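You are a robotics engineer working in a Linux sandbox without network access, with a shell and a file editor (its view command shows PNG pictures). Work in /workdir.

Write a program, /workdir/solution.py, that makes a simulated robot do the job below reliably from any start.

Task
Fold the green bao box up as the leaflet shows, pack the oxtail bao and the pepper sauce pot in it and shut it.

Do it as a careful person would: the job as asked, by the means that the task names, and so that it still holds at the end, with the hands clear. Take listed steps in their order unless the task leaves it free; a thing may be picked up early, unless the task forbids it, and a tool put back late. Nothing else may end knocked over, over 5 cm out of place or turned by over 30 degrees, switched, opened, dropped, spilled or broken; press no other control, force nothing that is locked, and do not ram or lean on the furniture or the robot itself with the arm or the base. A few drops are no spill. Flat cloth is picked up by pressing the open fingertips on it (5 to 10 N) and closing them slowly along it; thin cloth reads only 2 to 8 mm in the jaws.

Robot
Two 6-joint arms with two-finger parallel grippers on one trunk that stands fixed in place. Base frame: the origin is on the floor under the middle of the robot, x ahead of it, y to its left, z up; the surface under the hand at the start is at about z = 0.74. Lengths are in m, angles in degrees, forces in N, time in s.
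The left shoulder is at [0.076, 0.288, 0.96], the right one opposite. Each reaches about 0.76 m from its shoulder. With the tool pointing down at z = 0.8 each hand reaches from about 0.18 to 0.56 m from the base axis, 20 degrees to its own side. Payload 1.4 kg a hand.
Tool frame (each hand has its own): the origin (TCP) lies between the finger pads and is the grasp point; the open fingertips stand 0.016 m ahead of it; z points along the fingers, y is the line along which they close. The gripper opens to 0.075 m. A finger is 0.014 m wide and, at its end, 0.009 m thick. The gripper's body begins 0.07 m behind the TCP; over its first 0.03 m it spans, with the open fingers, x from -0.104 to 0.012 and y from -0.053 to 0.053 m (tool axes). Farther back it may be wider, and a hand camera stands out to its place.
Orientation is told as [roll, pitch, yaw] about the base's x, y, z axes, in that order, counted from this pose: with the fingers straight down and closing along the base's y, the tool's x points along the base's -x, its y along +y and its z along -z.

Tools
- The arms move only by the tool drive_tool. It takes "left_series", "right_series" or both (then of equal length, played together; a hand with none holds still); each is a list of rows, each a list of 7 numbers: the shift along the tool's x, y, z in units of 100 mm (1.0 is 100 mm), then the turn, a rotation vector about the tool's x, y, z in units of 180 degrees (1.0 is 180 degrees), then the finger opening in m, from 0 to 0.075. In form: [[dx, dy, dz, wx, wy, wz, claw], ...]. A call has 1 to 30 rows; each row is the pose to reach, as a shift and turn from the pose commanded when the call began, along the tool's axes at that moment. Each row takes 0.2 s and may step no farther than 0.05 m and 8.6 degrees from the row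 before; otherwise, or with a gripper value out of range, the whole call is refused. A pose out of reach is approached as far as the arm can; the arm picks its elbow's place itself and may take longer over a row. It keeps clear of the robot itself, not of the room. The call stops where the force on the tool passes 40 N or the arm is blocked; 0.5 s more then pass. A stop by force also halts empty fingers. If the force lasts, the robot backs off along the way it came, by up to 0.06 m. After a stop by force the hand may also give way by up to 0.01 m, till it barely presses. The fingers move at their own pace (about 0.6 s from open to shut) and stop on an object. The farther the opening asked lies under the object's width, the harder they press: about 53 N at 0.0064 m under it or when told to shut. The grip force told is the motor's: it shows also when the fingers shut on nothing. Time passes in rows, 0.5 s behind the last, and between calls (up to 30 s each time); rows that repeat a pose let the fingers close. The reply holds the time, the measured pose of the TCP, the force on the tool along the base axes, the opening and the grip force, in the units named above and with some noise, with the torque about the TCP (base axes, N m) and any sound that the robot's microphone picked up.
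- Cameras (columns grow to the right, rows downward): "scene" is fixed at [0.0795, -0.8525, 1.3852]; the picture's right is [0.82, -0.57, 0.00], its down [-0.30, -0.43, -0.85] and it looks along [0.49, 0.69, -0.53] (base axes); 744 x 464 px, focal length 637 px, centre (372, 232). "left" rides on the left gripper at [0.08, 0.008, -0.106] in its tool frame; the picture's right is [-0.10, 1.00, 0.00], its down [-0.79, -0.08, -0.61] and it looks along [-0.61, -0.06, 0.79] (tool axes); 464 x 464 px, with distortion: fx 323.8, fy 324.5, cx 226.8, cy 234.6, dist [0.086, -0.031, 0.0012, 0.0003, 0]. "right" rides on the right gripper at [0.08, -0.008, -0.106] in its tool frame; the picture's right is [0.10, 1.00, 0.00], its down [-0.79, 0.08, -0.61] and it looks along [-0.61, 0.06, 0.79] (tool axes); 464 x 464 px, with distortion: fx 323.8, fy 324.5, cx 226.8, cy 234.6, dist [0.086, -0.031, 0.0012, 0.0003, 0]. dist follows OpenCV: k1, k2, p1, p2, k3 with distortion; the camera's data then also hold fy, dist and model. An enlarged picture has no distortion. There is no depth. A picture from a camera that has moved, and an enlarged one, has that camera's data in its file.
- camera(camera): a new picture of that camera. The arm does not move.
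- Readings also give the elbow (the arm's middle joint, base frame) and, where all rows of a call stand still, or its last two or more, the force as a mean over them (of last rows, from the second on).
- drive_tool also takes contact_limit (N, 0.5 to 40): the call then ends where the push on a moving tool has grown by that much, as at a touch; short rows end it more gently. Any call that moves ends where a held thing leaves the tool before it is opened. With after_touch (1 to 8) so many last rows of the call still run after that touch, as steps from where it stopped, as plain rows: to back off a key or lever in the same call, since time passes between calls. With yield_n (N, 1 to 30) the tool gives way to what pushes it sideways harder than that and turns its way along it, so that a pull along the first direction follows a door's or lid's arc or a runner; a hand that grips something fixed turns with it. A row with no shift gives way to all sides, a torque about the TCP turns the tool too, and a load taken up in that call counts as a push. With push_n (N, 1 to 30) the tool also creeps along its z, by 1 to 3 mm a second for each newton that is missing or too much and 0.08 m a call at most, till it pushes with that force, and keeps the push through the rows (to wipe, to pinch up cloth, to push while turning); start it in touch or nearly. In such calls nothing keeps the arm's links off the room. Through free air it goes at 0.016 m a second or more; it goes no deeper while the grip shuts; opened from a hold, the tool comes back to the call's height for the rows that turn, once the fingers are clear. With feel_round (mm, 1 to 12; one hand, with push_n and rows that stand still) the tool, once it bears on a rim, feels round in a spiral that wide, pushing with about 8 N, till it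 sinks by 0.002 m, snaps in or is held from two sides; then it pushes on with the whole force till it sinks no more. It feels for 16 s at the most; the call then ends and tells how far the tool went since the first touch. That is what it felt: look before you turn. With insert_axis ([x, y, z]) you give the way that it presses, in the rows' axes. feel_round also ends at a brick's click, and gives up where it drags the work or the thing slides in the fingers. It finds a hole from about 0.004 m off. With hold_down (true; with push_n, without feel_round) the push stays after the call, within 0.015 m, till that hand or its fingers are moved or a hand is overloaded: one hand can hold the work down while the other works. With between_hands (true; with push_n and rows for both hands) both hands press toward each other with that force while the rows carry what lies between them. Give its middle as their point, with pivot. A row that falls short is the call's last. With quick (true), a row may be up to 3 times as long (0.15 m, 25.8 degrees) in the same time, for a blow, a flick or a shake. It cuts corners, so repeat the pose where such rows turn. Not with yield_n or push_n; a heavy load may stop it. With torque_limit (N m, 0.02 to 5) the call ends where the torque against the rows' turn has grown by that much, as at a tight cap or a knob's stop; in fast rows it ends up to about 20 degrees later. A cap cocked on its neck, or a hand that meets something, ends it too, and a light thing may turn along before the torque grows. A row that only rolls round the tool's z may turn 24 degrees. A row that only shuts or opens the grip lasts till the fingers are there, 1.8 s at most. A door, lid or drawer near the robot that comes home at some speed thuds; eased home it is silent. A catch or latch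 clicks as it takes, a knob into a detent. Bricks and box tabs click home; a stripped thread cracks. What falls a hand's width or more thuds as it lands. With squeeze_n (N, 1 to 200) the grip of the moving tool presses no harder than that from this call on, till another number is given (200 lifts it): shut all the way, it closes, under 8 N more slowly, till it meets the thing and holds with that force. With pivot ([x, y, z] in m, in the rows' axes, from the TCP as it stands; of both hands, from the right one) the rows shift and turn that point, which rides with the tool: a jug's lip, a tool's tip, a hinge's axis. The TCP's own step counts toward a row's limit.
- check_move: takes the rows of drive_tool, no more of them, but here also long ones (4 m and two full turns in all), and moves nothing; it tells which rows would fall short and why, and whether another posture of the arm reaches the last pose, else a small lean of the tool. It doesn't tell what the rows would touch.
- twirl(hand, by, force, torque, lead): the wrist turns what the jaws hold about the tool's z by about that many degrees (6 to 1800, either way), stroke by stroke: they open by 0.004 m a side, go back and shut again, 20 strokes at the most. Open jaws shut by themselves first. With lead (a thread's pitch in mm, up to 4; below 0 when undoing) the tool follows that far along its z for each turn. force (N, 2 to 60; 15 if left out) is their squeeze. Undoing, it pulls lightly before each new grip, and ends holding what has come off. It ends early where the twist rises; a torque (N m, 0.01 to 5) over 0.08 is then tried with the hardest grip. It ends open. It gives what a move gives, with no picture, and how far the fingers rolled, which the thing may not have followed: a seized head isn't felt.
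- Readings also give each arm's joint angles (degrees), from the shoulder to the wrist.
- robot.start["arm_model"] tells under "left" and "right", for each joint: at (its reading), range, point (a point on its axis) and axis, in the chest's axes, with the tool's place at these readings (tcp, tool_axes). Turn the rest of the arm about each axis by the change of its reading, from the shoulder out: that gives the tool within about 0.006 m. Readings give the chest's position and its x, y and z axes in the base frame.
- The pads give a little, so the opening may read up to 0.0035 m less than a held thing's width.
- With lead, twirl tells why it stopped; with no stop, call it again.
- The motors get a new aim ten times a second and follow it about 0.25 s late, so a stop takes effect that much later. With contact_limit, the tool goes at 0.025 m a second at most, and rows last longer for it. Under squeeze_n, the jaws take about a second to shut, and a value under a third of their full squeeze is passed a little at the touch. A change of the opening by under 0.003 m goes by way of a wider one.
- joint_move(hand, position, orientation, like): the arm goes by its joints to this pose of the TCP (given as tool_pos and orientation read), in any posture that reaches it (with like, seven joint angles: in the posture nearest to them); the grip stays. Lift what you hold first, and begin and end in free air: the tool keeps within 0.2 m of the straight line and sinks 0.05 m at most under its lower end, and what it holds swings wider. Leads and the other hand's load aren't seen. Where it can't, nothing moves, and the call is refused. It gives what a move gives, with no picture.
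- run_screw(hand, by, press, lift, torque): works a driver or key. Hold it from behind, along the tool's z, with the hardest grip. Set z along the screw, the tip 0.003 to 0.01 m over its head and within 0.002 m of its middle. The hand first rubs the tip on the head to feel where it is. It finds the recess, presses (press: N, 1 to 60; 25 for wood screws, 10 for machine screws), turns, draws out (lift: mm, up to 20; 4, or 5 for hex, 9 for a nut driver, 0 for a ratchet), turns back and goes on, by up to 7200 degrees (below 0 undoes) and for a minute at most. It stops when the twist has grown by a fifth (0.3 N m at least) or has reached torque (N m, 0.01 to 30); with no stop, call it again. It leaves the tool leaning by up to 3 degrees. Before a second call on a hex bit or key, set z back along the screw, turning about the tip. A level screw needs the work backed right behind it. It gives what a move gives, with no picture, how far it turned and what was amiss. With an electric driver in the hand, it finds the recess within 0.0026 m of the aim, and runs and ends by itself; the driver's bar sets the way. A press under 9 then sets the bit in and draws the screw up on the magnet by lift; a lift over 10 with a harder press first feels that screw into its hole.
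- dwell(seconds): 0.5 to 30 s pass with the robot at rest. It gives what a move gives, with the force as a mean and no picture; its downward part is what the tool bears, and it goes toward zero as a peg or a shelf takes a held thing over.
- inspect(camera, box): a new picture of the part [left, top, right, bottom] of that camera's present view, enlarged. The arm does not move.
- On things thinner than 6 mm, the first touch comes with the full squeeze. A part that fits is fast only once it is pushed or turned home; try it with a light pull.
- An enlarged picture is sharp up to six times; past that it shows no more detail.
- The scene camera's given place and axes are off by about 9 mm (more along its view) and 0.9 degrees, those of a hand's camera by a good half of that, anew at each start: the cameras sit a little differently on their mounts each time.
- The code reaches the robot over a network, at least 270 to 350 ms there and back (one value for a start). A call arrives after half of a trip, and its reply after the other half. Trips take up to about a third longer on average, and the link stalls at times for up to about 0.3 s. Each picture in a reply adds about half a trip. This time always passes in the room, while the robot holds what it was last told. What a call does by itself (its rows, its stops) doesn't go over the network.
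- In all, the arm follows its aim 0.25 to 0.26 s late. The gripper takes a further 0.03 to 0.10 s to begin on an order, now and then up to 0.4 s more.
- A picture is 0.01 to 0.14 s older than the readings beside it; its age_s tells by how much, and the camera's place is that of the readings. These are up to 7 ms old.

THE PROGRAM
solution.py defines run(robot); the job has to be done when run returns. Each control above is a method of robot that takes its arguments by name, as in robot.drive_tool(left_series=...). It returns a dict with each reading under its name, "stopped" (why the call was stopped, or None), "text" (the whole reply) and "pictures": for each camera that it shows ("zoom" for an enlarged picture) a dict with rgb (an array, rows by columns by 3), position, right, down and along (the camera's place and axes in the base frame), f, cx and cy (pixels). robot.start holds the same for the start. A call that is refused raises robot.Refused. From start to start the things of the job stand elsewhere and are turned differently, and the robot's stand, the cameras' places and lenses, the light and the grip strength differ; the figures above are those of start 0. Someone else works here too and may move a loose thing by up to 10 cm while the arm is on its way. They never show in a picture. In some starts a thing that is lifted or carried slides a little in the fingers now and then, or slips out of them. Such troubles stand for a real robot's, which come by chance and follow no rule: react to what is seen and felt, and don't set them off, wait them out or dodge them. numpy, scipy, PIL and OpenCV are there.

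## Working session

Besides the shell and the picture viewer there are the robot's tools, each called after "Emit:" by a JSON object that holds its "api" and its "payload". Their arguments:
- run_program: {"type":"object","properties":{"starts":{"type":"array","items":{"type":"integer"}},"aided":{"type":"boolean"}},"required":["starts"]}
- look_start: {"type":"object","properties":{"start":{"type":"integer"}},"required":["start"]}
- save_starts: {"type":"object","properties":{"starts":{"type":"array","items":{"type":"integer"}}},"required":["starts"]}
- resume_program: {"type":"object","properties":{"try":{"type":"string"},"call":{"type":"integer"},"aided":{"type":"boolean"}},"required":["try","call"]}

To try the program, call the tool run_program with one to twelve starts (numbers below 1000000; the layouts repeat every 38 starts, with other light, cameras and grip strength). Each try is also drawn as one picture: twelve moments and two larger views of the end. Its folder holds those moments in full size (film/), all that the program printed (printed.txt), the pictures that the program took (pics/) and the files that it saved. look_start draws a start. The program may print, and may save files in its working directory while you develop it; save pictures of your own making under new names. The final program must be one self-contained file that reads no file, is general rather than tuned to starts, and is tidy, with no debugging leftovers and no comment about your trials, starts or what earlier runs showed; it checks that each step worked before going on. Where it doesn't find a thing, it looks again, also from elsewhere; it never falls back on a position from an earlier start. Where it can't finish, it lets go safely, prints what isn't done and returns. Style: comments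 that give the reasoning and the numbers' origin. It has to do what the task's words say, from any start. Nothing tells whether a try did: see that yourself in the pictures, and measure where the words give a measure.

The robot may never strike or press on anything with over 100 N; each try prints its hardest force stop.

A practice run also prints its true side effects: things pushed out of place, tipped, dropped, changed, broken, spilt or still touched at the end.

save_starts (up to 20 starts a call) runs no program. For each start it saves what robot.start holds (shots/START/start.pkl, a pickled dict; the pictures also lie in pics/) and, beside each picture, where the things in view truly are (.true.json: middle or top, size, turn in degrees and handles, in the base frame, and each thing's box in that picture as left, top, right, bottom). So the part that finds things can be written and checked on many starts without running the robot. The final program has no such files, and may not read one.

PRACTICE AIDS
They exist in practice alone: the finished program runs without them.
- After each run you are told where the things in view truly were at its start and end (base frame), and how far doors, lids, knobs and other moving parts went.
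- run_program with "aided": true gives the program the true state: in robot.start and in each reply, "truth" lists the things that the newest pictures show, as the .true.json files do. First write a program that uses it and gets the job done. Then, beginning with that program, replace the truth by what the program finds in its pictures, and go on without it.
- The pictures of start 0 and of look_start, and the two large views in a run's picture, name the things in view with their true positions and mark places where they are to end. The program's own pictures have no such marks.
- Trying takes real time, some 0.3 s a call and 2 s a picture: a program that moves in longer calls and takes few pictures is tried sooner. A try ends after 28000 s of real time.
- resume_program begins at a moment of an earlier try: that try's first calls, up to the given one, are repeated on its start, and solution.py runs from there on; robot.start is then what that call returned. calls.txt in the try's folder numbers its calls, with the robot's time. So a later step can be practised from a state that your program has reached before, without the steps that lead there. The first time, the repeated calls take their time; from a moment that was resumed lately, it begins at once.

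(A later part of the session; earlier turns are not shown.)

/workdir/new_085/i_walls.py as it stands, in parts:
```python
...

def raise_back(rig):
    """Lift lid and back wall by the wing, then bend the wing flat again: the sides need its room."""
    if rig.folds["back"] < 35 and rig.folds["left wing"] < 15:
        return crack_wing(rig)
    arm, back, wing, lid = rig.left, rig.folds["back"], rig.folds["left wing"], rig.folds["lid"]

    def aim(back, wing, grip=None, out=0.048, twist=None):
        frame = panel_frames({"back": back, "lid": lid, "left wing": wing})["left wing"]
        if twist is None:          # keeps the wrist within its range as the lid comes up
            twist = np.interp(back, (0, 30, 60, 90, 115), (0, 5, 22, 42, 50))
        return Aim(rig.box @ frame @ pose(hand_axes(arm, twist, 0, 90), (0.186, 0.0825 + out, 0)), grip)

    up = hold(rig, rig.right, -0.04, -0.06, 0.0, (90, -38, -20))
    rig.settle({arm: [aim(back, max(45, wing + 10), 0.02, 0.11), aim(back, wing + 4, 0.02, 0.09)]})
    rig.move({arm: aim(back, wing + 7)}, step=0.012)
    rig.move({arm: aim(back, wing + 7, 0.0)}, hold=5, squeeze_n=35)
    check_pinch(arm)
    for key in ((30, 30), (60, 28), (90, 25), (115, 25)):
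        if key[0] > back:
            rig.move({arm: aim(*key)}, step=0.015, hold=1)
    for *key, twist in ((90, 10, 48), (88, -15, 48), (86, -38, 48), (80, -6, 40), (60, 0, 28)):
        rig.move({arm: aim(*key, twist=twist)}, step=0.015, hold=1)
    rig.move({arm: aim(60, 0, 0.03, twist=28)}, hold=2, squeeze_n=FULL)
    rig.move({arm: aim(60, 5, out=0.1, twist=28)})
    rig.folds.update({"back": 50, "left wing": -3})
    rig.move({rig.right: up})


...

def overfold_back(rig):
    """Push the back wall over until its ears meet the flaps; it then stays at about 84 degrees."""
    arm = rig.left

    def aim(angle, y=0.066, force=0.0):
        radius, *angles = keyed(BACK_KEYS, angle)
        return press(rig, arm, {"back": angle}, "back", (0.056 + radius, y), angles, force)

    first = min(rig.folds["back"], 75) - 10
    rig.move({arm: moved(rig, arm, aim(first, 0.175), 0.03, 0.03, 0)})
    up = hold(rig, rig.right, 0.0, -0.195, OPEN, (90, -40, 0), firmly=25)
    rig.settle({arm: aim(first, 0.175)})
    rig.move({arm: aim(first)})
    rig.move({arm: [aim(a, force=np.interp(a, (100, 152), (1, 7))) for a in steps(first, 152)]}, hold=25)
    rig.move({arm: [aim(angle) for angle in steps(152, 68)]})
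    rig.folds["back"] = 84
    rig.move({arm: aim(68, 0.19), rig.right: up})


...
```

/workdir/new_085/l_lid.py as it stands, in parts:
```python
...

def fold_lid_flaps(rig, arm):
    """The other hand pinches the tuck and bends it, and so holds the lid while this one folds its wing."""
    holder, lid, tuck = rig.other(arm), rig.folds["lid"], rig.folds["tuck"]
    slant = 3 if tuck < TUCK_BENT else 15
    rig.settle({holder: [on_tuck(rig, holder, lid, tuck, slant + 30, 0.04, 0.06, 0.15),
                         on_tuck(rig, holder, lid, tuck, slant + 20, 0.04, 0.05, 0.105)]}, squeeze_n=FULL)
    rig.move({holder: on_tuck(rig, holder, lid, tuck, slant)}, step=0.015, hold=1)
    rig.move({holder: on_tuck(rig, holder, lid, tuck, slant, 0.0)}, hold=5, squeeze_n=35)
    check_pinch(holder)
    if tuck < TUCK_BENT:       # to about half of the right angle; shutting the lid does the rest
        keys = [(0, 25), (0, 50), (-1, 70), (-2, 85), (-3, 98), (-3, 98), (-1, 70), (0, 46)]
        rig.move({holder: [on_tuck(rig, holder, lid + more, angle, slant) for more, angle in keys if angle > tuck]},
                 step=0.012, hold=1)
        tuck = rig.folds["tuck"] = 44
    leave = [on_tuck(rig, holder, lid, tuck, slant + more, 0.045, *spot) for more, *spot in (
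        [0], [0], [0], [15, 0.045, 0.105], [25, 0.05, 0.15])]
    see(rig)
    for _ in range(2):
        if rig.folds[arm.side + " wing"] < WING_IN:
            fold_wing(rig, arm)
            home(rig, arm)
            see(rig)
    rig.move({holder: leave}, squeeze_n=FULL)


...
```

```bash
cd /workdir && sed -n 80,200p dev/spy.py
```

```text
        e = gap(got[0], tb); bad = ' '.join('%s:%.0f' % (short(n), tf[n]) for n in CREASES if n in fresh and abs(tf[n] - got[1][n]) > 3.5)
        note = '| err %.1f %.1f' % (e[0] * 1000, e[1]) + (' TRUE ' + bad if bad else '')
    S('  see', xyh(got[0]), angles(got[1], seen), 'q%.0f' % (got[2] * 100), note, *(['%.0fs' % t0] if t0 > 6 else []))
    return got
_find_item = find_item
def find_item(view, item, low, high):
    spy = _SPY[0]; got = _find_item(view, item, low, high); name = 'oxtail bao' if item.name == 'bao' else 'pepper sauce pot'; true = None
    if spy.when.get(name) == spy.n: t = spy.known[name]; true = spy.gauge @ pose(rz(t['yaw']), t['centre'][:2] + [TABLE])
    if KEEP: pickle.dump(dict(view=packed(view), item=item.name, low=low, high=high, true=true, z=spy.known.get(name, {}).get('centre')), open('item_%03d.pkl' % spy.n, 'wb'))
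    (S if true is None or got[1] < item.sure + 0.05 or gap(true, got[0])[0] > 0.009 else L)('  item', item.name, xyh(got[0]), got[1], 'true', xyh(true) if true is not None else None)
    if 'items' in USE_TRUTH: return (true, 1.0) if true is not None else (got[0], 0.0)
    return got
_survey = survey
def survey(rig, earlier=()):
    r = _survey(rig, earlier); spy = _SPY[0]
    if spy.tb is not None: spy.gauge = rig.box @ inv(spy.tb)
    S('survey', len(r[-1][1]), xyh(rig.box), 'true', xyh(spy.tb) if spy.tb is not None else '', 'scene fix', np.round(gap(rig.scene_fix @ rig.box, rig.box), 3))
    return r
_find_blank = find_blank
def find_blank(view, turns):
    r = _find_blank(view, turns); (S if r[1] < 0.8 else L)('   find_blank', xyh(r[0]), r[1]); return r
_ls = least_squares
def least_squares(f, x0, **kw):
    r = _ls(f, x0, **kw)
    if len(x0) > 50:
        e = r.fun[len(x0):]; L('   calib n', len(e), 'rms', np.sqrt(np.mean(e ** 2)), 'max', np.abs(e).max(), 'prior', np.abs(r.fun[:len(x0)]).max(), 'nfev', r.nfev)
        if len(e) > 100 and kw['loss'] == 'cauchy': S('   calib med', np.median(np.abs(e)) * 1.48, 'over 6:', int((np.abs(e) > 6).sum()), 'max', np.abs(e).max(), 'prior', np.abs(r.fun[:len(x0)]).max())
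    return r
_fit_camera = fit_camera
def fit_camera(view, box):
    c = view.camera; n = _fit_camera(view, box); L('   fit_camera', n, np.round(gap(c, view.camera), 3)); return n
def checkpoint(rig):
    spy = _SPY[0]
    pickle.dump(dict(arms=[a.__dict__ for a in rig.arms], rig={k: getattr(rig, k) for k in ('scene_fix', 'scene_known', 'box', 'place', 'folds', 'seen', 'locked')}, n=spy.n, time=spy.time, gauge=spy.gauge, known=spy.known, stage=spy.stage, items=[i.place for i in spy.items]), open('state_%03d.pkl' % spy.n, 'wb'))
_attempt = attempt
def attempt(rig, step, *arguments):
    spy = _SPY[0]; checkpoint(rig); spy.step = step.__name__ + ' ' + ' '.join(a.side for a in arguments if hasattr(a, 'side')); S(spy.step, 't=%.0f real=%.0f' % (spy.time, time.time() - _T0))
    _attempt(rig, step, *arguments)
_retreat = retreat
def retreat(rig, tries=3):
    S('  RETREAT', repr(sys.exc_info()[1])[:120]); _retreat(rig, tries)
_repeat = repeat; MAX_TRIES = 9
def repeat(rig, what, done, step, *arguments, tries=4): _repeat(rig, what, done, step, *arguments, tries=min(tries, MAX_TRIES))
def begin(robot):
    spy = Spy(robot)
    if robot.start.get('time', 0) > 0:
        folder = '/workdir/runs/' + open('/workdir/dev/resume.txt').read().split()[0]
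        d = min((pickle.load(open(f, 'rb')) for f in glob.glob(folder + '/state_*.pkl')), key=lambda d: abs(d['time'] - robot.start['time']))
        spy.start = pickle.load(open(folder + '/start.pkl', 'rb')); rig = Rig(spy); spy.n = d['n']; spy.gauge = d['gauge']; spy.known = {**d['known'], **spy.known}; spy.when = dict.fromkeys(spy.known, 0)
        rig.__dict__.update(d['rig']); spy.items = things_to_pack(rig); spy.stage = d['stage']
        for i, p in zip(spy.items, d['items']): i.place = p
        for a, own in zip(rig.arms, d['arms']):
            a.__dict__.update(own); old = a.read; a.update(robot.start)
            if gap(old, a.read)[0] > 0.004: a.command = a.read @ inv(old) @ a.command; a.lost = True
        spy.rig = rig; S('resumed', d['n'], d['time'], robot.start['time']); see(rig)
    else:
        spy.rig = rig = Rig(spy); spy.items = things_to_pack(rig); spy.stage = 0
    pickle.dump({k: v for k, v in spy.start.items()}, open('start.pkl', 'wb'))
    return spy, rig
LAST_STAGE = 99
def run(robot):
    spy, rig = begin(robot)
    try:
        for spy.stage in range(spy.stage, min(len(STAGES), LAST_STAGE + 1)):
            checkpoint(rig); S('STAGE', STAGES[spy.stage][0]); STAGES[spy.stage][1](rig, spy.items)
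        S('DONE', 't=%.0f real=%.0f cpu=%.0f' % (spy.time, time.time() - _T0, time.process_time()))
    except (Failure, robot.Refused) as e:
        S('FAILED', repr(e), 't=%.0f real=%.0f' % (spy.time, time.time() - _T0))
        try: retreat(rig)
        except Failure as e: S('retreat failed', e)
    except Exception:
        import traceback; S('CRASH', ' | '.join('%s:%d' % (f.name, f.lineno) for f in traceback.extract_tb(sys.exc_info()[2])), repr(sys.exc_info()[1]))
```

```bash
cd /workdir && awk '/^#27[0-9] /{p=1} p' runs/085_start56/log.txt | grep -v "^== *see\|fit_camera" | cut -c1-200
```

```text
#273 grip_front:1160 R [-66, -83, 76] F [1, -1, 1] w34.8 
#274 grip_front:1161 R [-60, -54, 42] F [0, -1, 0] w34.8 
#275 grip_front:1162 R [-59, -53, 42] F [1, 0, 0] w1.5 
#276 grip_front:1164 R [-61, -57, 39] F [1, 0, 18] w1.5 
#279 fold_back_ear:1341 L [92, 166, 17] F [-1, 1, 1] w0.0 
#280 fold_back_ear:1342 L [90, 131, 18] F [3, 0, -2] w0.0 
#281 fold_back_ear:1343 L [23, 96, 24] F [3, 2, -1] w0.0 back=92 lbe=86
#282 fold_back_ear:1345 L [29, 188, 55] F [3, 1, -2] w0.0 back=85 lbe=44
#283 fold_back_ear:1347 L [69, 150, 40] F [0, 1, 2] w0.0 
#284 fold_back_ear:1349 L [42, 83, 42] F [-2, 1, 2] w0.0 lbe=138
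#285 fold_back_ear:1349 L [50, 60, 27] F [0, 1, 0] w0.0 back=63 lbe=166
#286 fold_back_ear:1350 L [40, 160, 67] F [1, -1, -1] w0.0 lbe=89
#287 home:660 L [-14, 221, 169] F [0, -1, 0] w75.0 
#290 fold_front_ear:1361 L [-79, 162, 34] F [0, -1, 1] w0.0 
#291 fold_front_ear:1362 L [-83, 123, 33] F [1, 1, 0] w0.0 
#292 fold_front_ear:1364 L [-52, 79, 31] F [-2, 2, 1] w50.1 lfe=117
#293 fold_front_ear:1364 L [-59, 63, 28] F [0, 1, 0] w12.2 lfe=164 box(420,-2,0.6)
#294 fold_front_ear:1365 L [-66, 149, 70] F [-1, 0, -1] w54.7 lfe=88
#295 home:660 L [-21, 222, 169] F [-1, 0, -1] w74.7 
#298 fold_ears:1383 R [-55, -53, 41] F [-2, 0, 6] w1.6 front=92
#299 release_front:1168 R [-56, -107, 115] F [2, 2, -1] w35.7 front=85
#300 home:660 R [-36, -220, 167] F [-1, -1, -1] w74.8 
== STAGE fold and lock the side walls
== fold_side left t=710 real=1324
#304 go_astride:1513 R [-6, -88, 80] F [-1, 0, 1] w60.1 
#305 go_astride:1514 R [13, -89, 24] F [-2, -1, 1] w60.1 
#306 fold_side:1521 R [13, -88, 16] F [1, 0, 0] w13.4 
#307 fold_side:1522 R [10, -90, 1] F [-1, 0, 16] w13.4 
#310 hook:1215 L [4, 238, 92] F [-1, 1, 0] w0.0 
#311 hook:1217 L [2, 239, 10] F [0, 0, 1] w0.0 
#312 hook:1218 L [1, 239, 3] F [1, -1, 5] w0.0 
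#313 hook:1219 L [1, 235, 3] F [-1, 6, 5] w0.0 
#314 hook:1220 L [2, 234, 17] F [4, 3, -2] w0.0 lt=4 li=4
#315 hook:1226 L [4, 179, 66] F [-3, 2, 1] w0.0 lt=14 li=70
#316 hook:1227 L [3, 234, 65] F [2, 0, 0] w0.0 lt=3 li=33
#317 raise_side:1430 L [9, 248, 86] F [-2, -2, -1] w0.0 
#318 home:660 L [-21, 221, 171] F [1, 0, 0] w74.8 
#321 raise_side:1438 L [-4, 222, 53] F [-1, 0, 0] w24.1 
#322 raise_side:1439 L [-9, 191, 23] F [-4, -1, 1] w24.1 
#323 raise_side:1440 L [-9, 188, 23] F [-1, 0, 1] w1.3 li=35
#324 raise_side:1442 L [1, 99, 108] F [0, 2, 0] w1.3 lo=76 li=26 box(417,-3,2.5)
#325 raise_side:1443 L [2, 136, 96] F [1, -1, 1] w1.3 lo=52 li=35 box(420,-1,0.6)
#326 raise_side:1444 L [1, 136, 144] F [0, 0, -1] w29.9 
#327 home:660 L [-22, 221, 169] F [-1, 0, 0] w75.0 
#330 erect_back:1459 L [130, 172, 71] F [-6, -1, 3] w0.1 
#331 erect_back:1460 L [65, 82, 97] F [2, 1, -1] w0.1 back=90 lo=36 lw=4
#332 erect_back:1462 L [74, 83, 98] F [-2, 0, 1] w0.1 back=87
#333 erect_back:1463 R [9, -91, 2] F [-1, 0, 14] w1.2 rbe=89
#334 erect_back:1465 L [98, 182, 88] F [-4, -2, 0] w0.1 
#335 home:660 L [-20, 222, 166] F [2, 1, 0] w74.9 
#338 roll_side:1475 L [6, 187, 34] F [1, 0, 0] w0.0 
#339 roll_side:1476 L [24, 64, 61] F [0, -1, 5] w40.4 lfe=170 lbe=172 lo=101 lt=48 li=55 rbe=91 box(426,-6,-2.6)
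==   RETREAT Stopped('the side wall is stuck')
#340 retreat:672 L [-21, 69, 127] F [-1, 1, 0] w55.3 lt=24 li=35
#341 retreat:672 R [-31, -88, 129] F [0, 0, 0] w15.9 front=83 back=82 lfe=100 lbe=102 lo=62 rbe=87 box(426,-5,-1.7)
#342 home:660 L [-37, 223, 170] F [-1, 0, 0] w74.9 R [-28, -217, 171] F [-1, -1, -1] w74.6 lo=56
== slide  t=825 real=1600
#346 grip_front:1160 R [-66, -61, 76] F [-1, 0, -1] w35.3 
#347 grip_front:1161 R [-61, -35, 42] F [-3, -2, 1] w35.3 
#348 grip_front:1162 R [-60, -35, 43] F [-1, -1, 0] w1.2 
#349 grip_front:1164 R [-60, -36, 42] F [1, 1, 1] w1.2 
#350 slide:1182 R [-62, -35, 42] F [1, 1, 2] w1.2  box(411,-2,-1.4)
#351 release_front:1168 R [-69, -91, 115] F [2, 2, -1] w35.3  box(408,-0,-1.2)
#352 home:660 R [-13, -223, 168] F [-2, 1, -1] w74.9 
== fold_side left t=852 real=1640
#356 go_astride:1513 R [-6, -87, 80] F [-1, 0, 0] w60.1 
#357 go_astride:1514 R [13, -88, 26] F [-2, 0, 1] w60.1 
#358 fold_side:1521 R [13, -87, 14] F [0, 0, 0] w14.3 
#359 fold_side:1522 R [10, -89, 1] F [0, 0, 12] w14.3 
#362 erect_back:1459 L [118, 175, 80] F [-2, 0, 1] w0.0 
#363 erect_back:1460 L [65, 82, 98] F [1, 0, -1] w0.0 back=90
#364 erect_back:1462 L [76, 81, 100] F [-2, 0, 2] w0.0 back=86
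#365 erect_back:1463 R [9, -91, 2] F [0, 1, 10] w1.2 
#366 erect_back:1465 L [95, 181, 89] F [-5, -3, 2] w0.0 rbe=89
#367 home:660 L [-16, 221, 169] F [1, 0, 0] w74.5 
#370 roll_side:1475 L [10, 188, 34] F [0, 0, 1] w0.1 
#371 roll_side:1476 L [13, 74, 35] F [-2, 2, 2] w39.6 lfe=93 lbe=94 lo=90 lt=48 li=96
#372 lock_side:1491 L [12, 74, 31] F [-2, 1, 1] w39.6 li=99
#373 lock_side:1492 L [12, 79, 30] F [0, 1, 1] w23.7 lbe=92 li=111
#374 lock_side:1493 L [34, 83, 19] F [0, 0, 2] w23.6 lfe=90 li=117
#375 lock_side:1495 L [35, 89, 19] F [-2, 2, 3] w5.8 lt=54 li=125
#376 lock_side:1503 L [33, 90, 11] F [-2, 1, 21] w6.2 lt=70 li=110
#377 lock_side:1503 L [29, 91, 6] F [-3, 0, 26] w6.3 lt=76 li=104
#378 lock_side:1503 L [28, 91, 5] F [1, -1, 27] w6.5 lbe=90
#379 lock_side:1503 L [28, 90, 5] F [-2, -1, 21] w6.5 
#380 lock_side:1503 L [26, 92, 1] F [2, -1, 27] w6.5 lt=79 li=101
#381 lock_side:1503 L [25, 91, 0] F [1, 0, 28] w6.5 
#382 lock_side:1506 L [36, 89, 24] F [0, 1, -2] w29.7 lt=75 li=104
#383 lock_side:1508 L [-30, 88, 120] F [2, -2, 0] w49.4 
#384 home:660 L [-20, 219, 169] F [-1, -1, 0] w74.7 
#385 leave_ears:1418 R [-29, -86, 121] F [0, 1, 0] w50.0 lt=42 li=68 rbe=87
#386 home:660 R [-14, -220, 170] F [-1, 1, 0] w75.1 lfe=88 lo=57
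== fold_side left t=946 real=1856
#390 go_astride:1513 R [-2, -88, 82] F [0, 0, 0] w60.1 
#391 go_astride:1514 R [13, -89, 24] F [-2, 0, 1] w60.1 
#392 fold_side:1521 R [11, -90, 12] F [0, -1, 0] w13.9 
#393 fold_side:1522 R [9, -91, 2] F [0, 0, 13] w14.0 
#396 erect_back:1459 L [116, 173, 78] F [-2, -1, 0] w0.1 
#397 erect_back:1460 L [65, 80, 99] F [2, 1, -2] w0.1 back=89
#398 erect_back:1462 L [74, 78, 102] F [-2, 0, 1] w0.1 back=86
#399 erect_back:1463 R [9, -91, 2] F [0, 0, 14] w0.8 rbe=89
#400 erect_back:1465 L [97, 185, 88] F [5, 3, -1] w0.1 
#401 home:660 L [-15, 220, 168] F [1, 1, 0] w74.8 
#404 roll_side:1475 L [8, 116, 57] F [-2, 1, 3] w74.8 
#405 roll_side:1476 L [12, 72, 34] F [0, 1, 0] w39.7 lo=88 lt=56 li=89
#406 lock_side:1491 L [11, 76, 29] F [0, 0, 1] w39.7 li=93
#407 lock_side:1492 L [10, 80, 28] F [0, 0, 0] w23.7 lfe=92 lbe=93 lo=90 lt=61 li=100
#408 lock_side:1493 L [36, 86, 18] F [0, -1, 1] w23.7 lfe=89 lbe=90 lt=64 li=105
#409 lock_side:1495 L [36, 90, 18] F [0, 1, 1] w6.4 lt=69 li=112
#410 lock_side:1503 L [32, 89, 10] F [-2, 0, 19] w6.4 lt=76 li=104
#411 lock_side:1503 L [29, 91, 6] F [-4, -2, 23] w6.4 lt=78 li=102
#412 lock_side:1503 L [29, 92, 5] F [0, -1, 27] w6.4 
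#413 lock_side:1503 L [29, 90, 4] F [-3, 1, 22] w6.5 lt=81 li=100
#414 lock_side:1503 L [25, 91, -1] F [1, -2, 27] w6.4 
#415 lock_side:1503 L [25, 91, -1] F [2, -2, 28] w6.4 lt=83 li=98
#416 lock_side:1506 L [38, 87, 22] F [0, 0, -1] w30.3 lt=77 li=103
#417 lock_side:1508 L [-27, 88, 121] F [3, -1, -1] w49.9 
#418 home:660 L [-16, 219, 170] F [-2, 0, 0] w74.9 
#419 leave_ears:1418 R [-34, -87, 121] F [1, 0, -2] w50.3 rbe=87
#420 home:660 R [-18, -221, 171] F [-1, -1, 0] w75.0 
== fold_side left t=1045 real=2094
#424 go_astride:1513 R [-3, -83, 83] F [-1, 1, 1] w59.8 
#425 go_astride:1514 R [10, -89, 22] F [-3, -2, 1] w59.8 
#426 fold_side:1521 R [11, -89, 13] F [0, 0, 1] w14.6 
#427 fold_side:1522 R [9, -90, 1] F [0, 0, 15] w14.6 
#430 erect_back:1459 L [118, 174, 80] F [-2, -2, 1] w0.0 
#431 erect_back:1460 L [64, 81, 100] F [1, 0, -1] w0.0 back=89 lo=61 lt=44 li=66
#432 erect_back:1462 L [74, 81, 103] F [-1, 0, 0] w0.0 back=87 lo=57
#433 erect_back:1463 R [9, -92, 2] F [-2, -1, 14] w1.2  box(406,1,0.0)
#434 erect_back:1465 L [100, 183, 89] F [-4, -2, 2] w0.0 
#435 home:660 L [-9, 218, 168] F [2, 0, 1] w74.9 
#438 roll_side:1475 L [10, 117, 60] F [-1, 1, 2] w74.9 lfe=87
#439 roll_side:1476 L [11, 74, 32] F [-1, 1, 1] w40.3 lo=88 lt=57 li=89
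#440 lock_side:1491 L [10, 79, 26] F [-1, -1, 1] w40.3 lt=59 li=94
#441 lock_side:1492 L [10, 79, 26] F [0, 1, 2] w24.5 lfe=90 lo=90 lt=62 li=99
#442 lock_side:1493 L [33, 89, 17] F [-1, -2, 2] w24.5 lt=66 li=104
#443 lock_side:1495 L [35, 89, 17] F [0, 0, 0] w6.4 lt=69 li=111
#444 lock_side:1503 L [32, 88, 10] F [-1, 1, 20] w6.3 lt=80 li=100
#445 lock_side:1503 L [30, 90, 6] F [-2, 2, 26] w6.3 
#446 lock_side:1503 L [29, 91, 4] F [0, 0, 28] w6.3 
#447 lock_side:1503 L [28, 90, 4] F [-3, 0, 22] w6.4 
#448 lock_side:1503 L [26, 92, 0] F [2, -2, 27] w6.3 lt=82 li=98
#449 lock_side:1503 L [25, 92, -1] F [1, 0, 29] w6.3 
#450 lock_side:1506 L [35, 89, 22] F [0, 0, 0] w30.4 lt=77 li=102
#451 lock_side:1508 L [-30, 90, 122] F [-1, 0, -2] w50.9 
#452 home:660 L [-9, 220, 168] F [-1, -1, -1] w75.0 
#453 leave_ears:1418 R [-34, -89, 121] F [1, 2, -2] w50.2 
#454 home:660 R [-21, -221, 170] F [-2, 0, 0] w75.0 
== FAILED Failure('the left side wall is not locked') t=1146 real=2311
==   RETREAT Failure('the left side wall is not locked')
```

```bash
cd /workdir && for R in runs/08[345]_*; do echo "## $R"; grep -E "^#.* lock_side|lock_side.*click" $R/log.txt | awk '{ if ($1=="==") printf " CLICK%d", gsub(/click/,"click"); else { $1=""; sub(/lock_side:[0-9]+/,""); if ($0 ~ /w[56]\./) printf "\n %s", $0 } }' | sed 's/  */ /g; s/, /,/g' | cut -c1-110; echo; done | awk '/^##/{printf "\n%s:", substr($2,6); next} NF{printf " |%s", $0}' | cut -c1-620
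```

```text
083_start38: | L [33,89,16] F [-1,-1,1] w6.1 lt=54 li=125 | L [31,89,9] F [-3,1,20] w6.2 lt=83 li=97 | L [28,91,6] F [-2,0,25] w6.2 lt=87 li=94 | L [27,91,4] F [0,0,29] w6.2 CLICK2 | R [32,-90,16] F [-3,-1,1] w5.9 rt=72 ri=109 box(419,9,3.7) | R [30,-91,9] F [-1,0,19] w6.2 rt=88 ri=93 CLICK2
083_start40:
083_start41: | L [32,89,16] F [0,-1,1] w5.8 lt=54 li=126 | L [30,90,10] F [-3,1,19] w6.4 lt=69 li=111 | L [28,92,6] F [-3,-1,26] w6.4 lt=88 li=92 CLICK2 | R [33,-89,17] F [-1,1,2] w5.9 rt=71 ri=109 | R [29,-90,7] F [-1,0,17] w6.3 rt=89 ri=91 CLICK2
083_start43: | L [35,89,17] F [0,-1,0] w5.9 lt=76 li=104 rbe=89 | L [32,89,12] F [-4,2,21] w6.0 lt=89 li=92 CLICK2 | R [33,-89,17] F [-1,0,2] w5.9 rt=73 ri=107 | R [29,-88,9] F [-2,0,19] w6.4 rt=88 ri=92 CLICK2
083_start45: | L [33,89,15] F [-1,-1,0] w6.1 lt=54 li=125 | L [31,89,7] F [-2,0,18] w6.3 lt=83 li=97 | L [27,91,4] F [-2,-1,23] w6.3 lt=88 li=92 CLICK2 | R [33,-90,16] F [-2,0,3] w5.7 rt=73 ri=107 | R [30,-89,9] F [-3,0,21] w6.2 rt=89 ri=91 CLICK2
083_start46: | L [35,88,16] F [0,-1,0] w5.9 lt=54 li=126 | L [33,88,11] F [-2,-2,19] w6.0 lt=61 li=119 | L [30,89,6] F [-3,1,23] w6.4 lt=88 li=93 CLICK2 | R [34,-91,18] F [-2,0,2] w6.2 rt=73 ri=108 | R [30,-91,8] F [-2,1,16] w6.5 rt=89 ri=91 CLICK2
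083_start49: | L [33,89,17] F [0,-1,0] w6.2 lt=54 li=126 | L [31,90,9] F [0,-1,18] w6.4 lt=83 li=98 | L [29,92,7] F [-2,0,23] w6.4 lt=88 li=92 CLICK2 | R [33,-88,17] F [-1,0,2] w5.9 rt=73 ri=107 | R [31,-87,8] F [-1,1,19] w6.2 rt=89 ri=92 CLICK2
083_start50: | L [35,89,17] F [-1,-1,0] w5.7 lt=54 li=125 | L [32,89,10] F [-1,-2,18] w5.7 lt=59 li=121 | L [30,90,6] F [-3,0,22] w6.4 lt=88 li=92 CLICK2 | R [32,-89,18] F [-1,0,0] w5.9 rt=73 ri=107 | R [28,-88,7] F [-2,0,18] w6.3 rt=89 ri=92 CLICK2
084_start39: | L [33,88,15] F [1,-1,0] w5.9 lt=54 li=126 | L [33,92,11] F [-3,1,20] w6.0 lt=63 li=117 | L [32,94,7] F [-2,0,24] w6.5 lt=88 li=92 CLICK2 | R [34,-89,17] F [-2,0,2] w5.9 rt=72 ri=108 | R [31,-89,9] F [-1,1,18] w6.5 rt=89 ri=92 CLICK2
084_start42: | L [31,91,16] F [0,0,-1] w5.8 lt=54 li=125 | L [27,91,8] F [-1,0,18] w6.3 lt=75 li=105 | L [25,92,4] F [-1,-2,22] w6.4 lt=88 li=93 | L [26,91,6] F [2,-1,25] w6.4 CLICK2 | R [33,-89,18] F [-2,1,3] w6.1 ri=107 | R [29,-89,8] F [-1,0,19] w6.8 ri=92 CLICK2
084_start44: | L [30,89,16] F [0,0,1] w6.1 lt=54 li=125 | L [26,89,7] F [-3,-1,18] w6.4 lt=81 li=99 | L [24,90,4] F [-3,-2,24] w6.4 lt=88 li=93 CLICK2 | R [33,-89,16] F [0,0,1] w5.7 rt=55 ri=125 | R [31,-90,9] F [0,0,18] w6.5 rt=84 ri=97 | R [29,-91,6] F [-2,-1,24] w6.5 rt=88 ri=92 CLICK2
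084_start47: | L [32,90,16] F [-1,0,2] w5.9 lt=54 li=125 | L [27,88,7] F [-3,-1,20] w6.0 lt=61 li=119 | L [24,89,2] F [-2,-1,23] w6.7 lt=88 li=92 CLICK2 | R [30,-88,17] F [-1,0,0] w6.0 rt=73 ri=107 box(418,-8,2.8) | R [28,-89,8] F [-2,1,19] w6.4 rt=88 ri=92 CLICK2
084_start51: | L [33,90,16] F [-1,-1,0] w6.0 lt=54 li=126 | L [32,90,12] F [-3,1,19] w5.9 lt=63 li=117 | L [30,92,8] F [-2,-1,25] w6.2 lt=88 li=93 CLICK2 | R [32,-89,18] F [-2,-1,2] w6.2 rt=73 ri=107 box(417,9,3.7) | R [29,-90,9] F [-2,-1,19] w6.6 rt=89 ri=91 CLICK2
084_start55: | L [33,89,16] F [-1,0,1] w6.1 lt=54 li=126 | L [30,90,10] F [-3,1,20] w6.2 lt=58 li=122 | L [28,91,6] F [-3,1,25] w6.2 lt=88 li=93 CLICK2 | R [33,-90,16] F [-1,0,1] w5.8 rt=74 ri=107 | R [31,-89,9] F [-3,-1,20] w6.2 rt=88 ri=92 CLICK2
084_start78: | L [31,89,16] F [-1,-1,0] w5.9 lt=54 li=126 | L [28,88,10] F [-4,0,21] w6.0 lt=59 li=120 | L [25,89,5] F [-3,0,24] w6.4 lt=88 li=93 CLICK2 | R [31,-91,17] F [-3,-1,2] w6.0 rt=72 ri=108 | R [29,-91,9] F [-3,-1,20] w6.3 rt=88 ri=92 CLICK2
084_start84: | L [34,88,15] F [0,-2,0] w5.8 lt=54 li=126 | L [31,89,9] F [-1,0,18] w6.4 lt=72 li=108 | L [28,90,5] F [-2,-2,22] w6.3 lt=88 li=93 | L [29,90,7] F [0,0,26] w6.4 CLICK2 | R [35,-91,19] F [-1,0,1] w6.1 rt=73 ri=107 | R [31,-91,7] F [0,0,16] w6.4 rt=88 ri=92 CLICK2
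085_start42:
085_start48: | L [31,89,17] F [0,-1,0] w6.0 lt=54 li=125 | L [28,89,9] F [-2,-1,17] w6.1 lt=61 li=118 | L [26,90,4] F [-3,0,23] w6.3 lt=88 li=92 CLICK2 | R [32,-90,16] F [-2,1,1] w5.9 rt=72 ri=108 | R [29,-90,9] F [-2,0,21] w6.3 rt=89 ri=91 CLICK2
085_start52: | L [34,90,16] F [0,0,1] w5.8 lt=54 li=126 | L [31,90,11] F [-5,1,22] w6.0 lt=61 li=118 | L [28,91,6] F [-3,0,26] w6.5 lt=88 li=93 CLICK2 | R [34,-89,18] F [-1,0,2] w6.1 rt=73 ri=107 | R [29,-88,7] F [-1,0,17] w6.5 rt=89 ri=91 CLICK2
085_start53: | L [33,89,16] F [-1,-1,1] w5.9 lt=55 li=125 | L [32,91,9] F [-1,1,19] w6.5 lt=83 li=97 | L [30,92,7] F [-3,0,24] w6.5 lt=88 li=93 CLICK2 | R [34,-90,17] F [-1,1,2] w6.2 rt=74 ri=106 | R [31,-91,7] F [-2,0,19] w6.3 rt=88 ri=92 CLICK2
085_start54: | L [34,89,17] F [-2,1,2] w6.0 lt=54 li=126 | L [32,90,9] F [-2,0,18] w6.1 lt=58 li=121 | L [29,92,4] F [0,-1,22] w6.5 lt=88 li=93 CLICK2 | R [34,-90,18] F [-1,1,2] w6.3 rt=73 ri=108 | R [30,-91,8] F [0,1,17] w6.4 rt=88 ri=92 CLICK2
085_start56: | L [35,89,19] F [-2,2,3] w5.8 lt=54 li=125 | L [33,90,11] F [-2,1,21] w6.2 lt=70 li=110 | L [29,91,6] F [-3,0,26] w6.3 lt=76 li=104 | L [28,91,5] F [1,-1,27] w6.5 lbe=90 | L [28,90,5] F [-2,-1,21] w6.5 | L [26,92,1] F [2,-1,27] w6.5 lt=79 li=101 | L [25,91,0] F [1,0,28] w6.5 | L [36,90,18] F [0,1,1] w6.4 lt=69 li=112 | L [32,89,10] F [-2,0,19] w6.4 lt=76 li=104 | L [29,91,6] F [-4,-2,23] w6.4 lt=78 li=102 | L [29,92,5] F [0,-1,27] w6.4 | L [29,90,4] F [-3,1,22] w6.5 lt=81 li=100 | L [25,91,-1] F [1,-2,27] w6.4 | L [25,91,-1] F [2,-2,28] w6.4 lt=83 li=98 | L [35,89,17] F [0,0,0] w6.4 lt=69 li=111 | L
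085_start57: | L [34,87,16] F [0,-2,0] w6.0 lt=54 li=125 | L [31,88,10] F [-3,0,19] w6.4 lt=84 li=96 | L [30,89,7] F [-3,0,23] w6.4 lt=88 li=93 CLICK2 | R [31,-91,16] F [-1,0,0] w6.0 rt=73 ri=108 | R [25,-88,6] F [-2,1,17] w6.5 rt=88 ri=92 CLICK2
085_start76: | L [32,90,15] F [-1,-1,0] w5.9 lt=54 li=126 | L [30,91,8] F [-2,0,20] w6.2 lt=83 li=97 | L [28,92,6] F [-2,0,24] w6.2 lt=88 li=93 CLICK2 | R [33,-89,18] F [-3,-2,1] w6.0 rt=74 ri=106 | R [32,-90,9] F [-2,-1,19] w6.6 rt=88 ri=92 CLICK2
```

```bash
cd /workdir && for R in runs/08[2345]_*; do echo "## ${R#runs/}: $(grep -E '^#[0-9]+ [a-z_]+ .*t=' $R/sum.txt | awk '{s=$2; if ($3 !~ /^t=/) s=s substr($3,1,1); printf "%s ", s}' | sed 's/overfold_/of_/g; s/raise_back/rb/g; s/fold_ears/E/g; s/fold_side/S/g; s/fold_lid_flaps/W/g')"; grep -E "RETREAT|FAILED|CRASH" $R/sum.txt | cut -c1-130; done
```

```text
## 082_start10: drag rb rb of_back drag drag of_front of_front Er El Sl Sr Wl Wr shut_lid 
## 082_start15: drag rb rb of_back drag of_front of_front Er El Sl Sr Wl slide Wr shut_lid 
## 082_start18: drag rb rb of_back drag drag of_front of_front Er El Sl Sr Wl slide Wr shut_lid 
## 082_start19: drag rb rb of_back drag drag of_back drag of_back drag of_front of_front Er El Sl Sr Wl Wr shut_lid 
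## 083_start38: drag rb rb of_back drag of_front of_front Er El Sl Sr slide Wl slide Wr shut_lid 
## 083_start40: 
#88   RETREAT Stopped('a pose was out of reach')
#118   RETREAT Stopped('the item is no longer there')
#140   RETREAT Stopped('the item is no longer there')
#169   RETREAT Stopped('the item is no longer there')
#191   RETREAT Stopped('the item is no longer there')
#220   RETREAT Stopped('the item is no longer there')
#222 FAILED Failure('the sauce pot could not be moved out of the way') t=274 real=444
#222   RETREAT Failure('the sauce pot could not be moved out of the way')
## 083_start41: drag drag drag drag rb rb of_back drag drag of_front of_front Er El drag drag Sl Sr slide Wl Wr shut_lid 
## 083_start43: drag rb rb of_back drag of_front of_front Er El Sl Sr slide Wl Wr shut_lid 
## 083_start45: drag drag rb rb of_back drag of_front of_front Er El Sl Sr slide Wl Wr shut_lid 
## 083_start46: drag drag drag drag drag rb rb of_back drag of_front of_front Er El Sl Sr slide 
#430   RETREAT Stopped('the item is no longer there')
#444   RETREAT Stopped('the item is no longer there')
#457   RETREAT Stopped('the item is no longer there')
#471   RETREAT Stopped('the item is no longer there')
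#484   RETREAT Stopped('the item is no longer there')
#498   RETREAT Stopped('the item is no longer there')
#506 FAILED Failure('the bao is not packed') t=1173 real=2193
#506   RETREAT Failure('the bao is not packed')
## 083_start49: drag rb rb of_back drag of_front of_front Er El Sl Sr slide slide Wl Wr shut_lid 
## 083_start50: drag drag rb rb of_back drag of_front of_front Er El Sl Sr slide slide Wl Wr shut_lid 
#429   RETREAT Stopped('the item has slipped out')
## 084_start39: drag rb rb of_back drag of_front of_front Er El Sl Sr slide slide Wl Wr shut_lid 
## 084_start42: drag rb rb of_back drag of_front of_front Er El Sl Sr slide Wl Wl Wl 
#423   RETREAT Stopped('the item has slipped out')
#466   RETREAT Stopped('the fingers missed the card')
#474   RETREAT Stopped('the fingers missed the card')
#482   RETREAT Stopped('the fingers missed the card')
#487 FAILED Failure("the lid's left wing is not in") t=1147 real=2186
#487   RETREAT Failure("the lid's left wing is not in")
## 084_start44: drag drag rb rb of_back drag of_front of_front Er El Sl Sr slide slide Wl Wr shut_lid 
## 084_start47: drag drag rb rb of_back drag of_front of_front Er El Sl Sr slide Wl Wr shut_lid 
## 084_start51: drag drag drag rb rb of_back drag of_front of_front Er El Sl Sr slide slide Wl Wr shut_lid 
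## 084_start55: drag drag drag drag rb rb of_back drag of_front of_front Er El Sl Sr slide Wl Wr shut_lid 
## 084_start78: drag drag rb rb of_back drag drag of_front of_front Er El Sl Sr slide Wl Wr shut_lid 
## 084_start84: drag drag drag drag drag rb rb of_back drag of_front of_front Er El Sl Sr slide Wl Wr shut_lid 
## 085_start42: drag 
#134 FAILED Stopped('a pose was out of reach') t=293 real=445
#134   RETREAT Stopped('a pose was out of reach')
#137   RETREAT Stopped('a pose was out of reach')
#140   RETREAT Stopped('a pose was out of reach')
## 085_start48: drag rb rb of_back drag drag of_front of_front Er El Sl Sr slide Wl Wr shut_lid 
## 085_start52: drag rb rb of_back drag of_front of_front Er El Sl Sr slide Wl Wr shut_lid 
## 085_start53: drag rb rb of_back drag of_front of_front Er El Sl Sr slide slide Wl Wr shut_lid 
#49   RETREAT Stopped('the item is no longer there')
## 085_start54: drag rb rb of_back drag of_front of_front Er El Sl Sr slide Wl Wr shut_lid 
## 085_start56: drag rb rb of_back drag drag of_front of_front Er El Sl slide Sl Sl Sl 
#53   RETREAT Stopped('stopped in row 3 (left hand): the held thing left the tool; the commanded pose is now the measured one')
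#339   RETREAT Stopped('the side wall is stuck')
#457 FAILED Failure('the left side wall is not locked') t=1146 real=2311
#457   RETREAT Failure('the left side wall is not locked')
## 085_start57: drag rb rb of_back drag of_front of_front Er El Sl Sr slide Wl Wr shut_lid 
## 085_start76: drag rb rb of_back drag of_front of_front Er El Sl Sr slide Wl Wr shut_lid 
```

```bash
cd /workdir && f(){ awk -v a=$2 -v b=$3 '{ if (match($0,/^#[0-9]+/)) n=substr($0,2,RLENGTH-1)+0; if (n>=a && n<=b) print }' runs/$1/log.txt | grep -v "fit_camera\|check" | cut -c1-170; }; f 083_start50 420 432; echo; f 084_start42 413 426; echo; f 085_start56 49 55; echo; grep -A22 "fold_ears left" runs/083_start41/sum.txt | cut -c1-150
```

```text
#420 pick_up:1606 R [-60, -436, 120] F [0, 0, 0] w74.9 
  item sauce pot (366,-410,0.0) 0.972 true (369,-407,-6.2)
#423 pick_up:1606 R [-54, -424, 80] F [-2, 0, 1] w74.9 
  item sauce pot (366,-407,0.0) 0.97 true (369,-407,-6.2)
       pepper sauce pot [0.338, -0.411, 0.764] -6.0 44
#425 pick_up:1612 R [-46, -406, 8] F [0, 0, 0] w74.9 
       pepper sauce pot [0.331, -0.434, 0.756] -7.0 0
#426 pick_up:1613 R [-47, -408, 7] F [0, 0, 0] w47.9 
#427 pick_up:1616 R [-46, -408, 26] F [1, 0, 1] w26.9 
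#428 pack:1666 R [-13, -201, 103] F [-2, 0, 0] w0.0 
#429 pack:1668 R [3, -45, 101] F [-1, 0, 1] w0.0 
==   RETREAT Stopped('the item has slipped out')
#430 retreat:671 R [-5, -63, 177] F [0, 0, -1] w15.1 
#431 home:659 R [-19, -221, 169] F [-1, 0, -1] w74.9 
==   see (406,0,0.1)  q80 | err 0.4 0.6

#414 pick_up:1633 R [-95, -435, 118] F [0, 0, 1] w74.4 
  item sauce pot (366,-408,0.0) 0.942 true (364,-407,-17.8)
#417 pick_up:1633 R [-88, -424, 79] F [0, 0, 0] w74.4 
  item sauce pot (367,-407,0.0) 0.927 true (364,-407,-17.8)
       pepper sauce pot [0.416, -0.378, 0.756] -19.0 0
#419 pick_up:1640 R [-77, -408, 8] F [-1, 0, 1] w74.4 
#420 pick_up:1641 R [-77, -408, 8] F [1, 0, -1] w47.7 
#421 pick_up:1644 R [-76, -409, 27] F [-2, 2, 0] w20.5 
#422 pack:1694 R [-10, -200, 103] F [-2, 0, -1] w0.0 
#423 pack:1696 R [5, -46, 103] F [-2, -1, -2] w0.0 
==   RETREAT Stopped('the item has slipped out')
#424 retreat:672 R [-3, -64, 180] F [0, 0, -1] w14.9 
#425 home:660 R [-43, -223, 170] F [0, 0, 0] w75.2 
==   see (414,6,4.2)  q73 | err 1.2 0.2

#50 pick_up:1654 L [347, 243, 8] F [0, 0, 0] w75.1 
#51 pick_up:1655 L [344, 244, 6] F [-4, 2, 0] w57.8 
       oxtail bao [0.494, 0.477, 0.761] -47.0 0
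#52 pick_up:1658 L [350, 241, 30] F [5, -1, 0] w49.1 
       oxtail bao [0.483, 0.48, 0.761] -38.0 0
#53 park:1679 L [337, 259, 34] F [4, 1, 0] w31.2 
==     park:1679 stopped in row 3 (left hand): the held thing left the tool; the commanded pose is now the measured one {'stopped in row 3 (left hand)': 'the held thing l
==   RETREAT Stopped('stopped in row 3 (left hand): the held thing left the tool; the commanded pose is now the measured one')
       oxtail bao [0.492, 0.483, 0.761] -40.0 0
#54 retreat:672 L [336, 277, 123] F [0, -1, -1] w46.0 
#55 retreat:672 R [-572, -291, 272] F [1, 1, 0] w75.2 

#287 fold_ears left t=690 real=1217
#293   see (418,1,3.5) rfe=85 q92 | err 0.8 0.4 TRUE rfe:88 ri:0
#304   see (418,1,3.5) back=58 lbe=85 q96 | err 1.1 0.3 TRUE li:0 rfe:88 ri:0
#312   see (419,1,3.0) lfe=89 q95 | err 1.6 0.1 TRUE li:0 rfe:88 ri:0
#318   see (422,3,2.9) rfe=90 q94 | err 0.6 0.3 TRUE ri:0
#318 STAGE fold and lock the side walls
#318 drag  t=765 real=1365
#329   see (429,3,0.8) back=63 q92 | err 0.3 0.4 TRUE ri:0
#329 drag  t=796 real=1424
#338   see (407,-1,-0.4)  q89 | err 1.2 0.1
#338 fold_side left t=821 real=1477
#344   see (407,1,-0.4) rfe=84 rbe=84 q91 | err 1.3 0.1 TRUE rfe:88 rbe:88 ro:0 ri:0
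#355   see (406,1,-0.5) lt=6 li=25 rfe=81 ri=-0 q89 | err 1.4 0.4 TRUE rfe:88 ro:0
#364   see (409,2,-1.0) lo=37 li=27 rbe=82 q85 | err 1.6 0.3 TRUE rfe:88 rbe:88
#372   see (409,2,-1.9) back=89 lid=1 tuck=-3 lo=33 rbe=85 ro=9 ri=-3 rw=-3 q88 | err 0.6 0.2 TRUE rfe:90 rbe:90 ro:3
#380     lock_side:1488 None {'heard': 'click, click'}
#388   see (410,1,-1.8) tuck=0 lbe=90 lo=91 lt=86 li=92 rfe=90 ro=7 rw=-0 q81 | err 0.6 0.4
#388 fold_side right t=954 real=1804
#394   see (410,-2,-1.7) tuck=-2 lw=-6 rbe=91 rw=-2 q85 | err 2.4 0.5 9s
#405   see (410,-1,-1.4) rt=4 ri=14 q85 | err 1.8 0.7 TRUE ri:10 8s
#414   see (413,-2,0.7) ro=32 rt=6 ri=24 q77 | err 2.3 0.6 TRUE rt:14 ri:11 6s
#417   see (414,-5,1.1) rfe=94 rbe=93 q75 | err 4.9 0.7 TRUE rt:14 ri:11
#425     lock_side:1488 None {'heard': 'click, click'}
```

```bash
cd /workdir && for R in runs/08[345]_*; do echo -n "${R#runs/}: "; grep -E "^#[0-9]+ (pick_up|park|pack|put_down):" $R/log.txt | sed -E 's/^#[0-9]+ ([a-z_]+):[0-9]+ ([LR]) \[[^]]*\] F \[[^]]*\] w([0-9.]+).*/\1 \2 \3/' | awk '$3<72 {printf "%s%s ", ($1=="pick_up"? $2:""), $3} $3>=72 && l<72 {printf "| "} {l=$3}'; echo; done; grep -h -B1 -A1 -E "^ +(pepper|oxtail)" runs/085_start53/log.txt | head -40 | cut -c1-150
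```

```text
083_start38: | L52.7 L52.7 52.7 52.7 | R49.4 R49.3 49.3 49.3 | L55.1 L55.1 55.1 55.1 55.1 61.1 61.1 | R49.4 R49.4 49.4 49.4 49.4 58.6 58.6 
083_start40: | L52.6 L52.6 52.6 52.7 | 
083_start41: | L53.4 L53.4 53.4 53.4 | R49.0 R49.0 49.0 49.0 | L52.5 L52.5 52.5 52.5 52.5 60.6 60.6 | R49.1 R48.6 48.6 48.6 48.6 57.6 57.6 
083_start43: | L53.5 L53.3 53.3 53.3 | R48.9 R49.0 49.0 49.0 | L52.9 L52.9 52.9 52.9 52.9 61.2 60.9 | R48.6 R48.1 48.1 48.1 48.1 57.7 57.7 
083_start45: | L52.9 L52.9 52.9 52.9 | R48.6 R48.6 48.6 48.6 | L52.8 L52.8 52.8 52.8 52.8 60.7 60.7 | R49.0 R48.5 48.5 48.5 48.5 57.8 57.8 
083_start46: | L51.3 L51.2 51.2 51.2 | R49.2 R49.1 49.1 49.1 | 
083_start49: | L54.7 L54.7 54.6 54.6 | R48.4 R48.5 48.5 48.5 | L54.6 L54.6 54.6 54.6 54.1 61.1 61.1 | R49.1 R49.1 49.1 49.1 49.1 58.1 58.1 
083_start50: | L53.1 L53.1 53.1 53.1 | R48.9 R48.9 48.9 48.9 | L52.9 L52.7 52.7 52.7 52.7 60.5 60.5 | R47.9 R26.9 0.0 0.0 | R49.3 R49.2 49.2 49.2 49.2 58.6 58.6 
084_start39: | L57.1 L57.1 57.1 57.1 | R48.8 R48.4 48.4 48.4 | L52.7 L52.7 52.4 52.4 52.4 61.3 61.3 | R49.0 R48.7 48.7 48.7 48.7 58.0 58.0 
084_start42: | L55.3 L54.7 54.7 54.5 | R49.4 R49.4 49.4 49.4 | L56.8 L54.5 54.5 54.5 54.5 61.3 61.3 | R47.7 R20.5 0.0 0.0 | R48.6 R49.1 49.1 49.1 49.1 58.3 58.3 
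084_start44: | L55.2 L54.0 54.0 54.0 | R48.7 R48.7 49.3 49.3 | L56.3 L55.3 55.4 55.2 55.0 61.0 61.0 | R49.1 R49.1 49.1 49.1 49.1 58.1 58.1 
084_start47: | L54.4 L54.4 54.6 54.6 | R49.0 R48.6 48.6 48.6 | L55.4 L55.4 55.4 55.4 55.4 60.3 60.3 | R48.8 R48.7 48.7 48.7 48.7 57.6 57.6 
084_start51: | L53.9 L54.1 54.1 54.1 | R49.3 R48.8 48.8 48.8 | L56.6 L56.5 56.4 56.4 56.3 61.0 61.0 | R49.3 R49.3 49.3 49.3 49.3 57.9 57.9 
084_start55: | L53.1 L53.1 53.1 53.1 | R49.3 R48.6 48.6 48.6 | L52.9 L52.9 52.9 52.9 52.9 60.7 60.7 | R49.4 R49.3 49.3 49.3 49.3 58.2 58.2 
084_start78: | L53.3 L53.3 53.3 53.3 | R48.3 R48.3 48.3 48.3 | L52.8 L52.8 52.8 52.8 52.8 60.5 60.5 | R49.0 R49.0 49.0 49.0 49.0 57.9 57.9 
084_start84: | L52.6 L52.6 52.3 52.3 | R48.8 R48.7 48.7 48.8 | L52.5 L52.6 52.2 52.2 52.2 61.3 61.3 | R49.0 R49.0 49.0 49.0 49.0 58.0 58.0 
085_start42: | L55.3 L55.3 54.9 54.9 | R49.6 R49.5 49.5 49.5 | 
085_start48: | L54.6 L54.7 54.7 54.7 | R48.8 R49.2 49.2 49.2 | L57.2 L56.6 56.6 56.6 56.6 61.3 61.3 | R49.6 R48.8 48.8 48.8 48.8 58.0 58.0 
085_start52: | L52.8 L52.7 52.7 52.8 | R49.4 R48.8 48.8 48.8 | L52.3 L52.3 52.3 52.3 52.3 61.2 61.2 | R49.2 R49.2 49.2 49.2 49.2 58.0 58.0 
085_start53: | L53.8 L53.8 53.8 53.8 | R48.9 R48.7 48.7 48.7 | L53.3 L53.3 53.3 53.3 53.3 60.6 60.6 | R49.4 R49.4 49.1 49.1 49.1 58.1 58.1 
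085_start54: | L54.5 L54.5 54.5 54.6 | R49.1 R48.8 48.8 48.8 | L54.9 L54.9 54.9 55.0 55.0 61.4 61.4 | R49.2 R49.0 49.0 49.0 49.2 58.2 58.2 
085_start56: | L57.8 L49.1 31.2 | L54.6 L54.9 54.9 54.9 | R49.4 R49.4 49.4 49.4 | 
085_start57: | L52.7 L52.7 52.7 52.7 | R48.9 R48.8 48.8 48.8 | L55.5 L55.5 55.5 55.5 55.5 61.3 61.3 | R49.1 R49.1 49.1 49.1 49.1 57.8 57.8 
085_start76: | L54.6 L54.6 54.6 54.7 | R49.2 R49.2 49.2 49.2 | L55.6 L55.5 55.5 55.5 55.5 60.9 60.9 | R49.3 R49.2 49.2 49.2 49.2 58.1 58.1 
       oxtail bao [0.308, 0.349, 0.761] 149.0 0
       pepper sauce pot [0.505, -0.253, 0.756] -60.0 0
== STAGE get ready
--
#47 check every row is in reach
       oxtail bao [0.34, 0.417, 0.761] 151.0 0
#48 pick_up:1647 L [-101, 258, 77] F [0, -1, -1] w75.0 
--
#66 pick_up:1655 L [-57, 323, 7] F [-1, 0, 0] w53.8 
       oxtail bao [0.341, 0.414, 0.781] 152.0 0
#67 pick_up:1658 L [-56, 325, 27] F [2, 2, -2] w53.8 
       oxtail bao [0.387, 0.497, 0.779] 142.0 1
#68 park:1679 L [-16, 411, 27] F [-3, -3, -1] w53.8 
       oxtail bao [0.384, 0.496, 0.761] 142.0 1
#69 put_down:1666 L [-18, 410, 10] F [0, -1, 2] w53.8 
--
#86 pick_up:1655 R [143, -338, 7] F [1, 1, 0] w48.9 
       pepper sauce pot [0.507, -0.253, 0.774] -60.0 0
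#87 pick_up:1658 R [145, -339, 26] F [1, 1, -2] w48.7 
       pepper sauce pot [0.36, -0.403, 0.774] -60.0 1
#88 park:1679 R [5, -498, 27] F [1, -1, -1] w48.7 
       pepper sauce pot [0.359, -0.403, 0.757] -61.0 1
#89 put_down:1666 R [4, -499, 9] F [-1, 0, 0] w48.7 
--
#410 pick_up:1655 L [-8, 496, 10] F [-1, -1, 0] w53.3 
       oxtail bao [0.382, 0.493, 0.777] 143.0 1
#411 pick_up:1658 L [-9, 494, 26] F [2, 2, -2] w53.3 
       oxtail bao [0.378, 0.202, 0.855] 87.0 9
#412 pack:1708 L [-14, 199, 102] F [1, 1, -3] w53.3 
       oxtail bao [0.393, 0.037, 0.852] 87.0 9
#413 pack:1710 L [1, 33, 100] F [0, 2, -2] w53.3 
       oxtail bao [0.394, 0.035, 0.767] 88.0 9
#414 put_down:1666 L [3, 31, 15] F [1, -1, 0] w53.3 lid=-1
       oxtail bao [0.394, 0.035, 0.763] 88.0 0
#415 put_down:1667 L [5, 31, 15] F [1, 1, -1] w60.6  box(391,1,0.2)
--
#430 pick_up:1655 R [-37, -406, 7] F [2, -1, 0] w49.4 
       pepper sauce pot [0.361, -0.404, 0.776] -60.0 0
#431 pick_up:1658 R [-35, -408, 27] F [-3, 1, -2] w49.4 
       pepper sauce pot [0.379, -0.198, 0.851] -31.0 9
```

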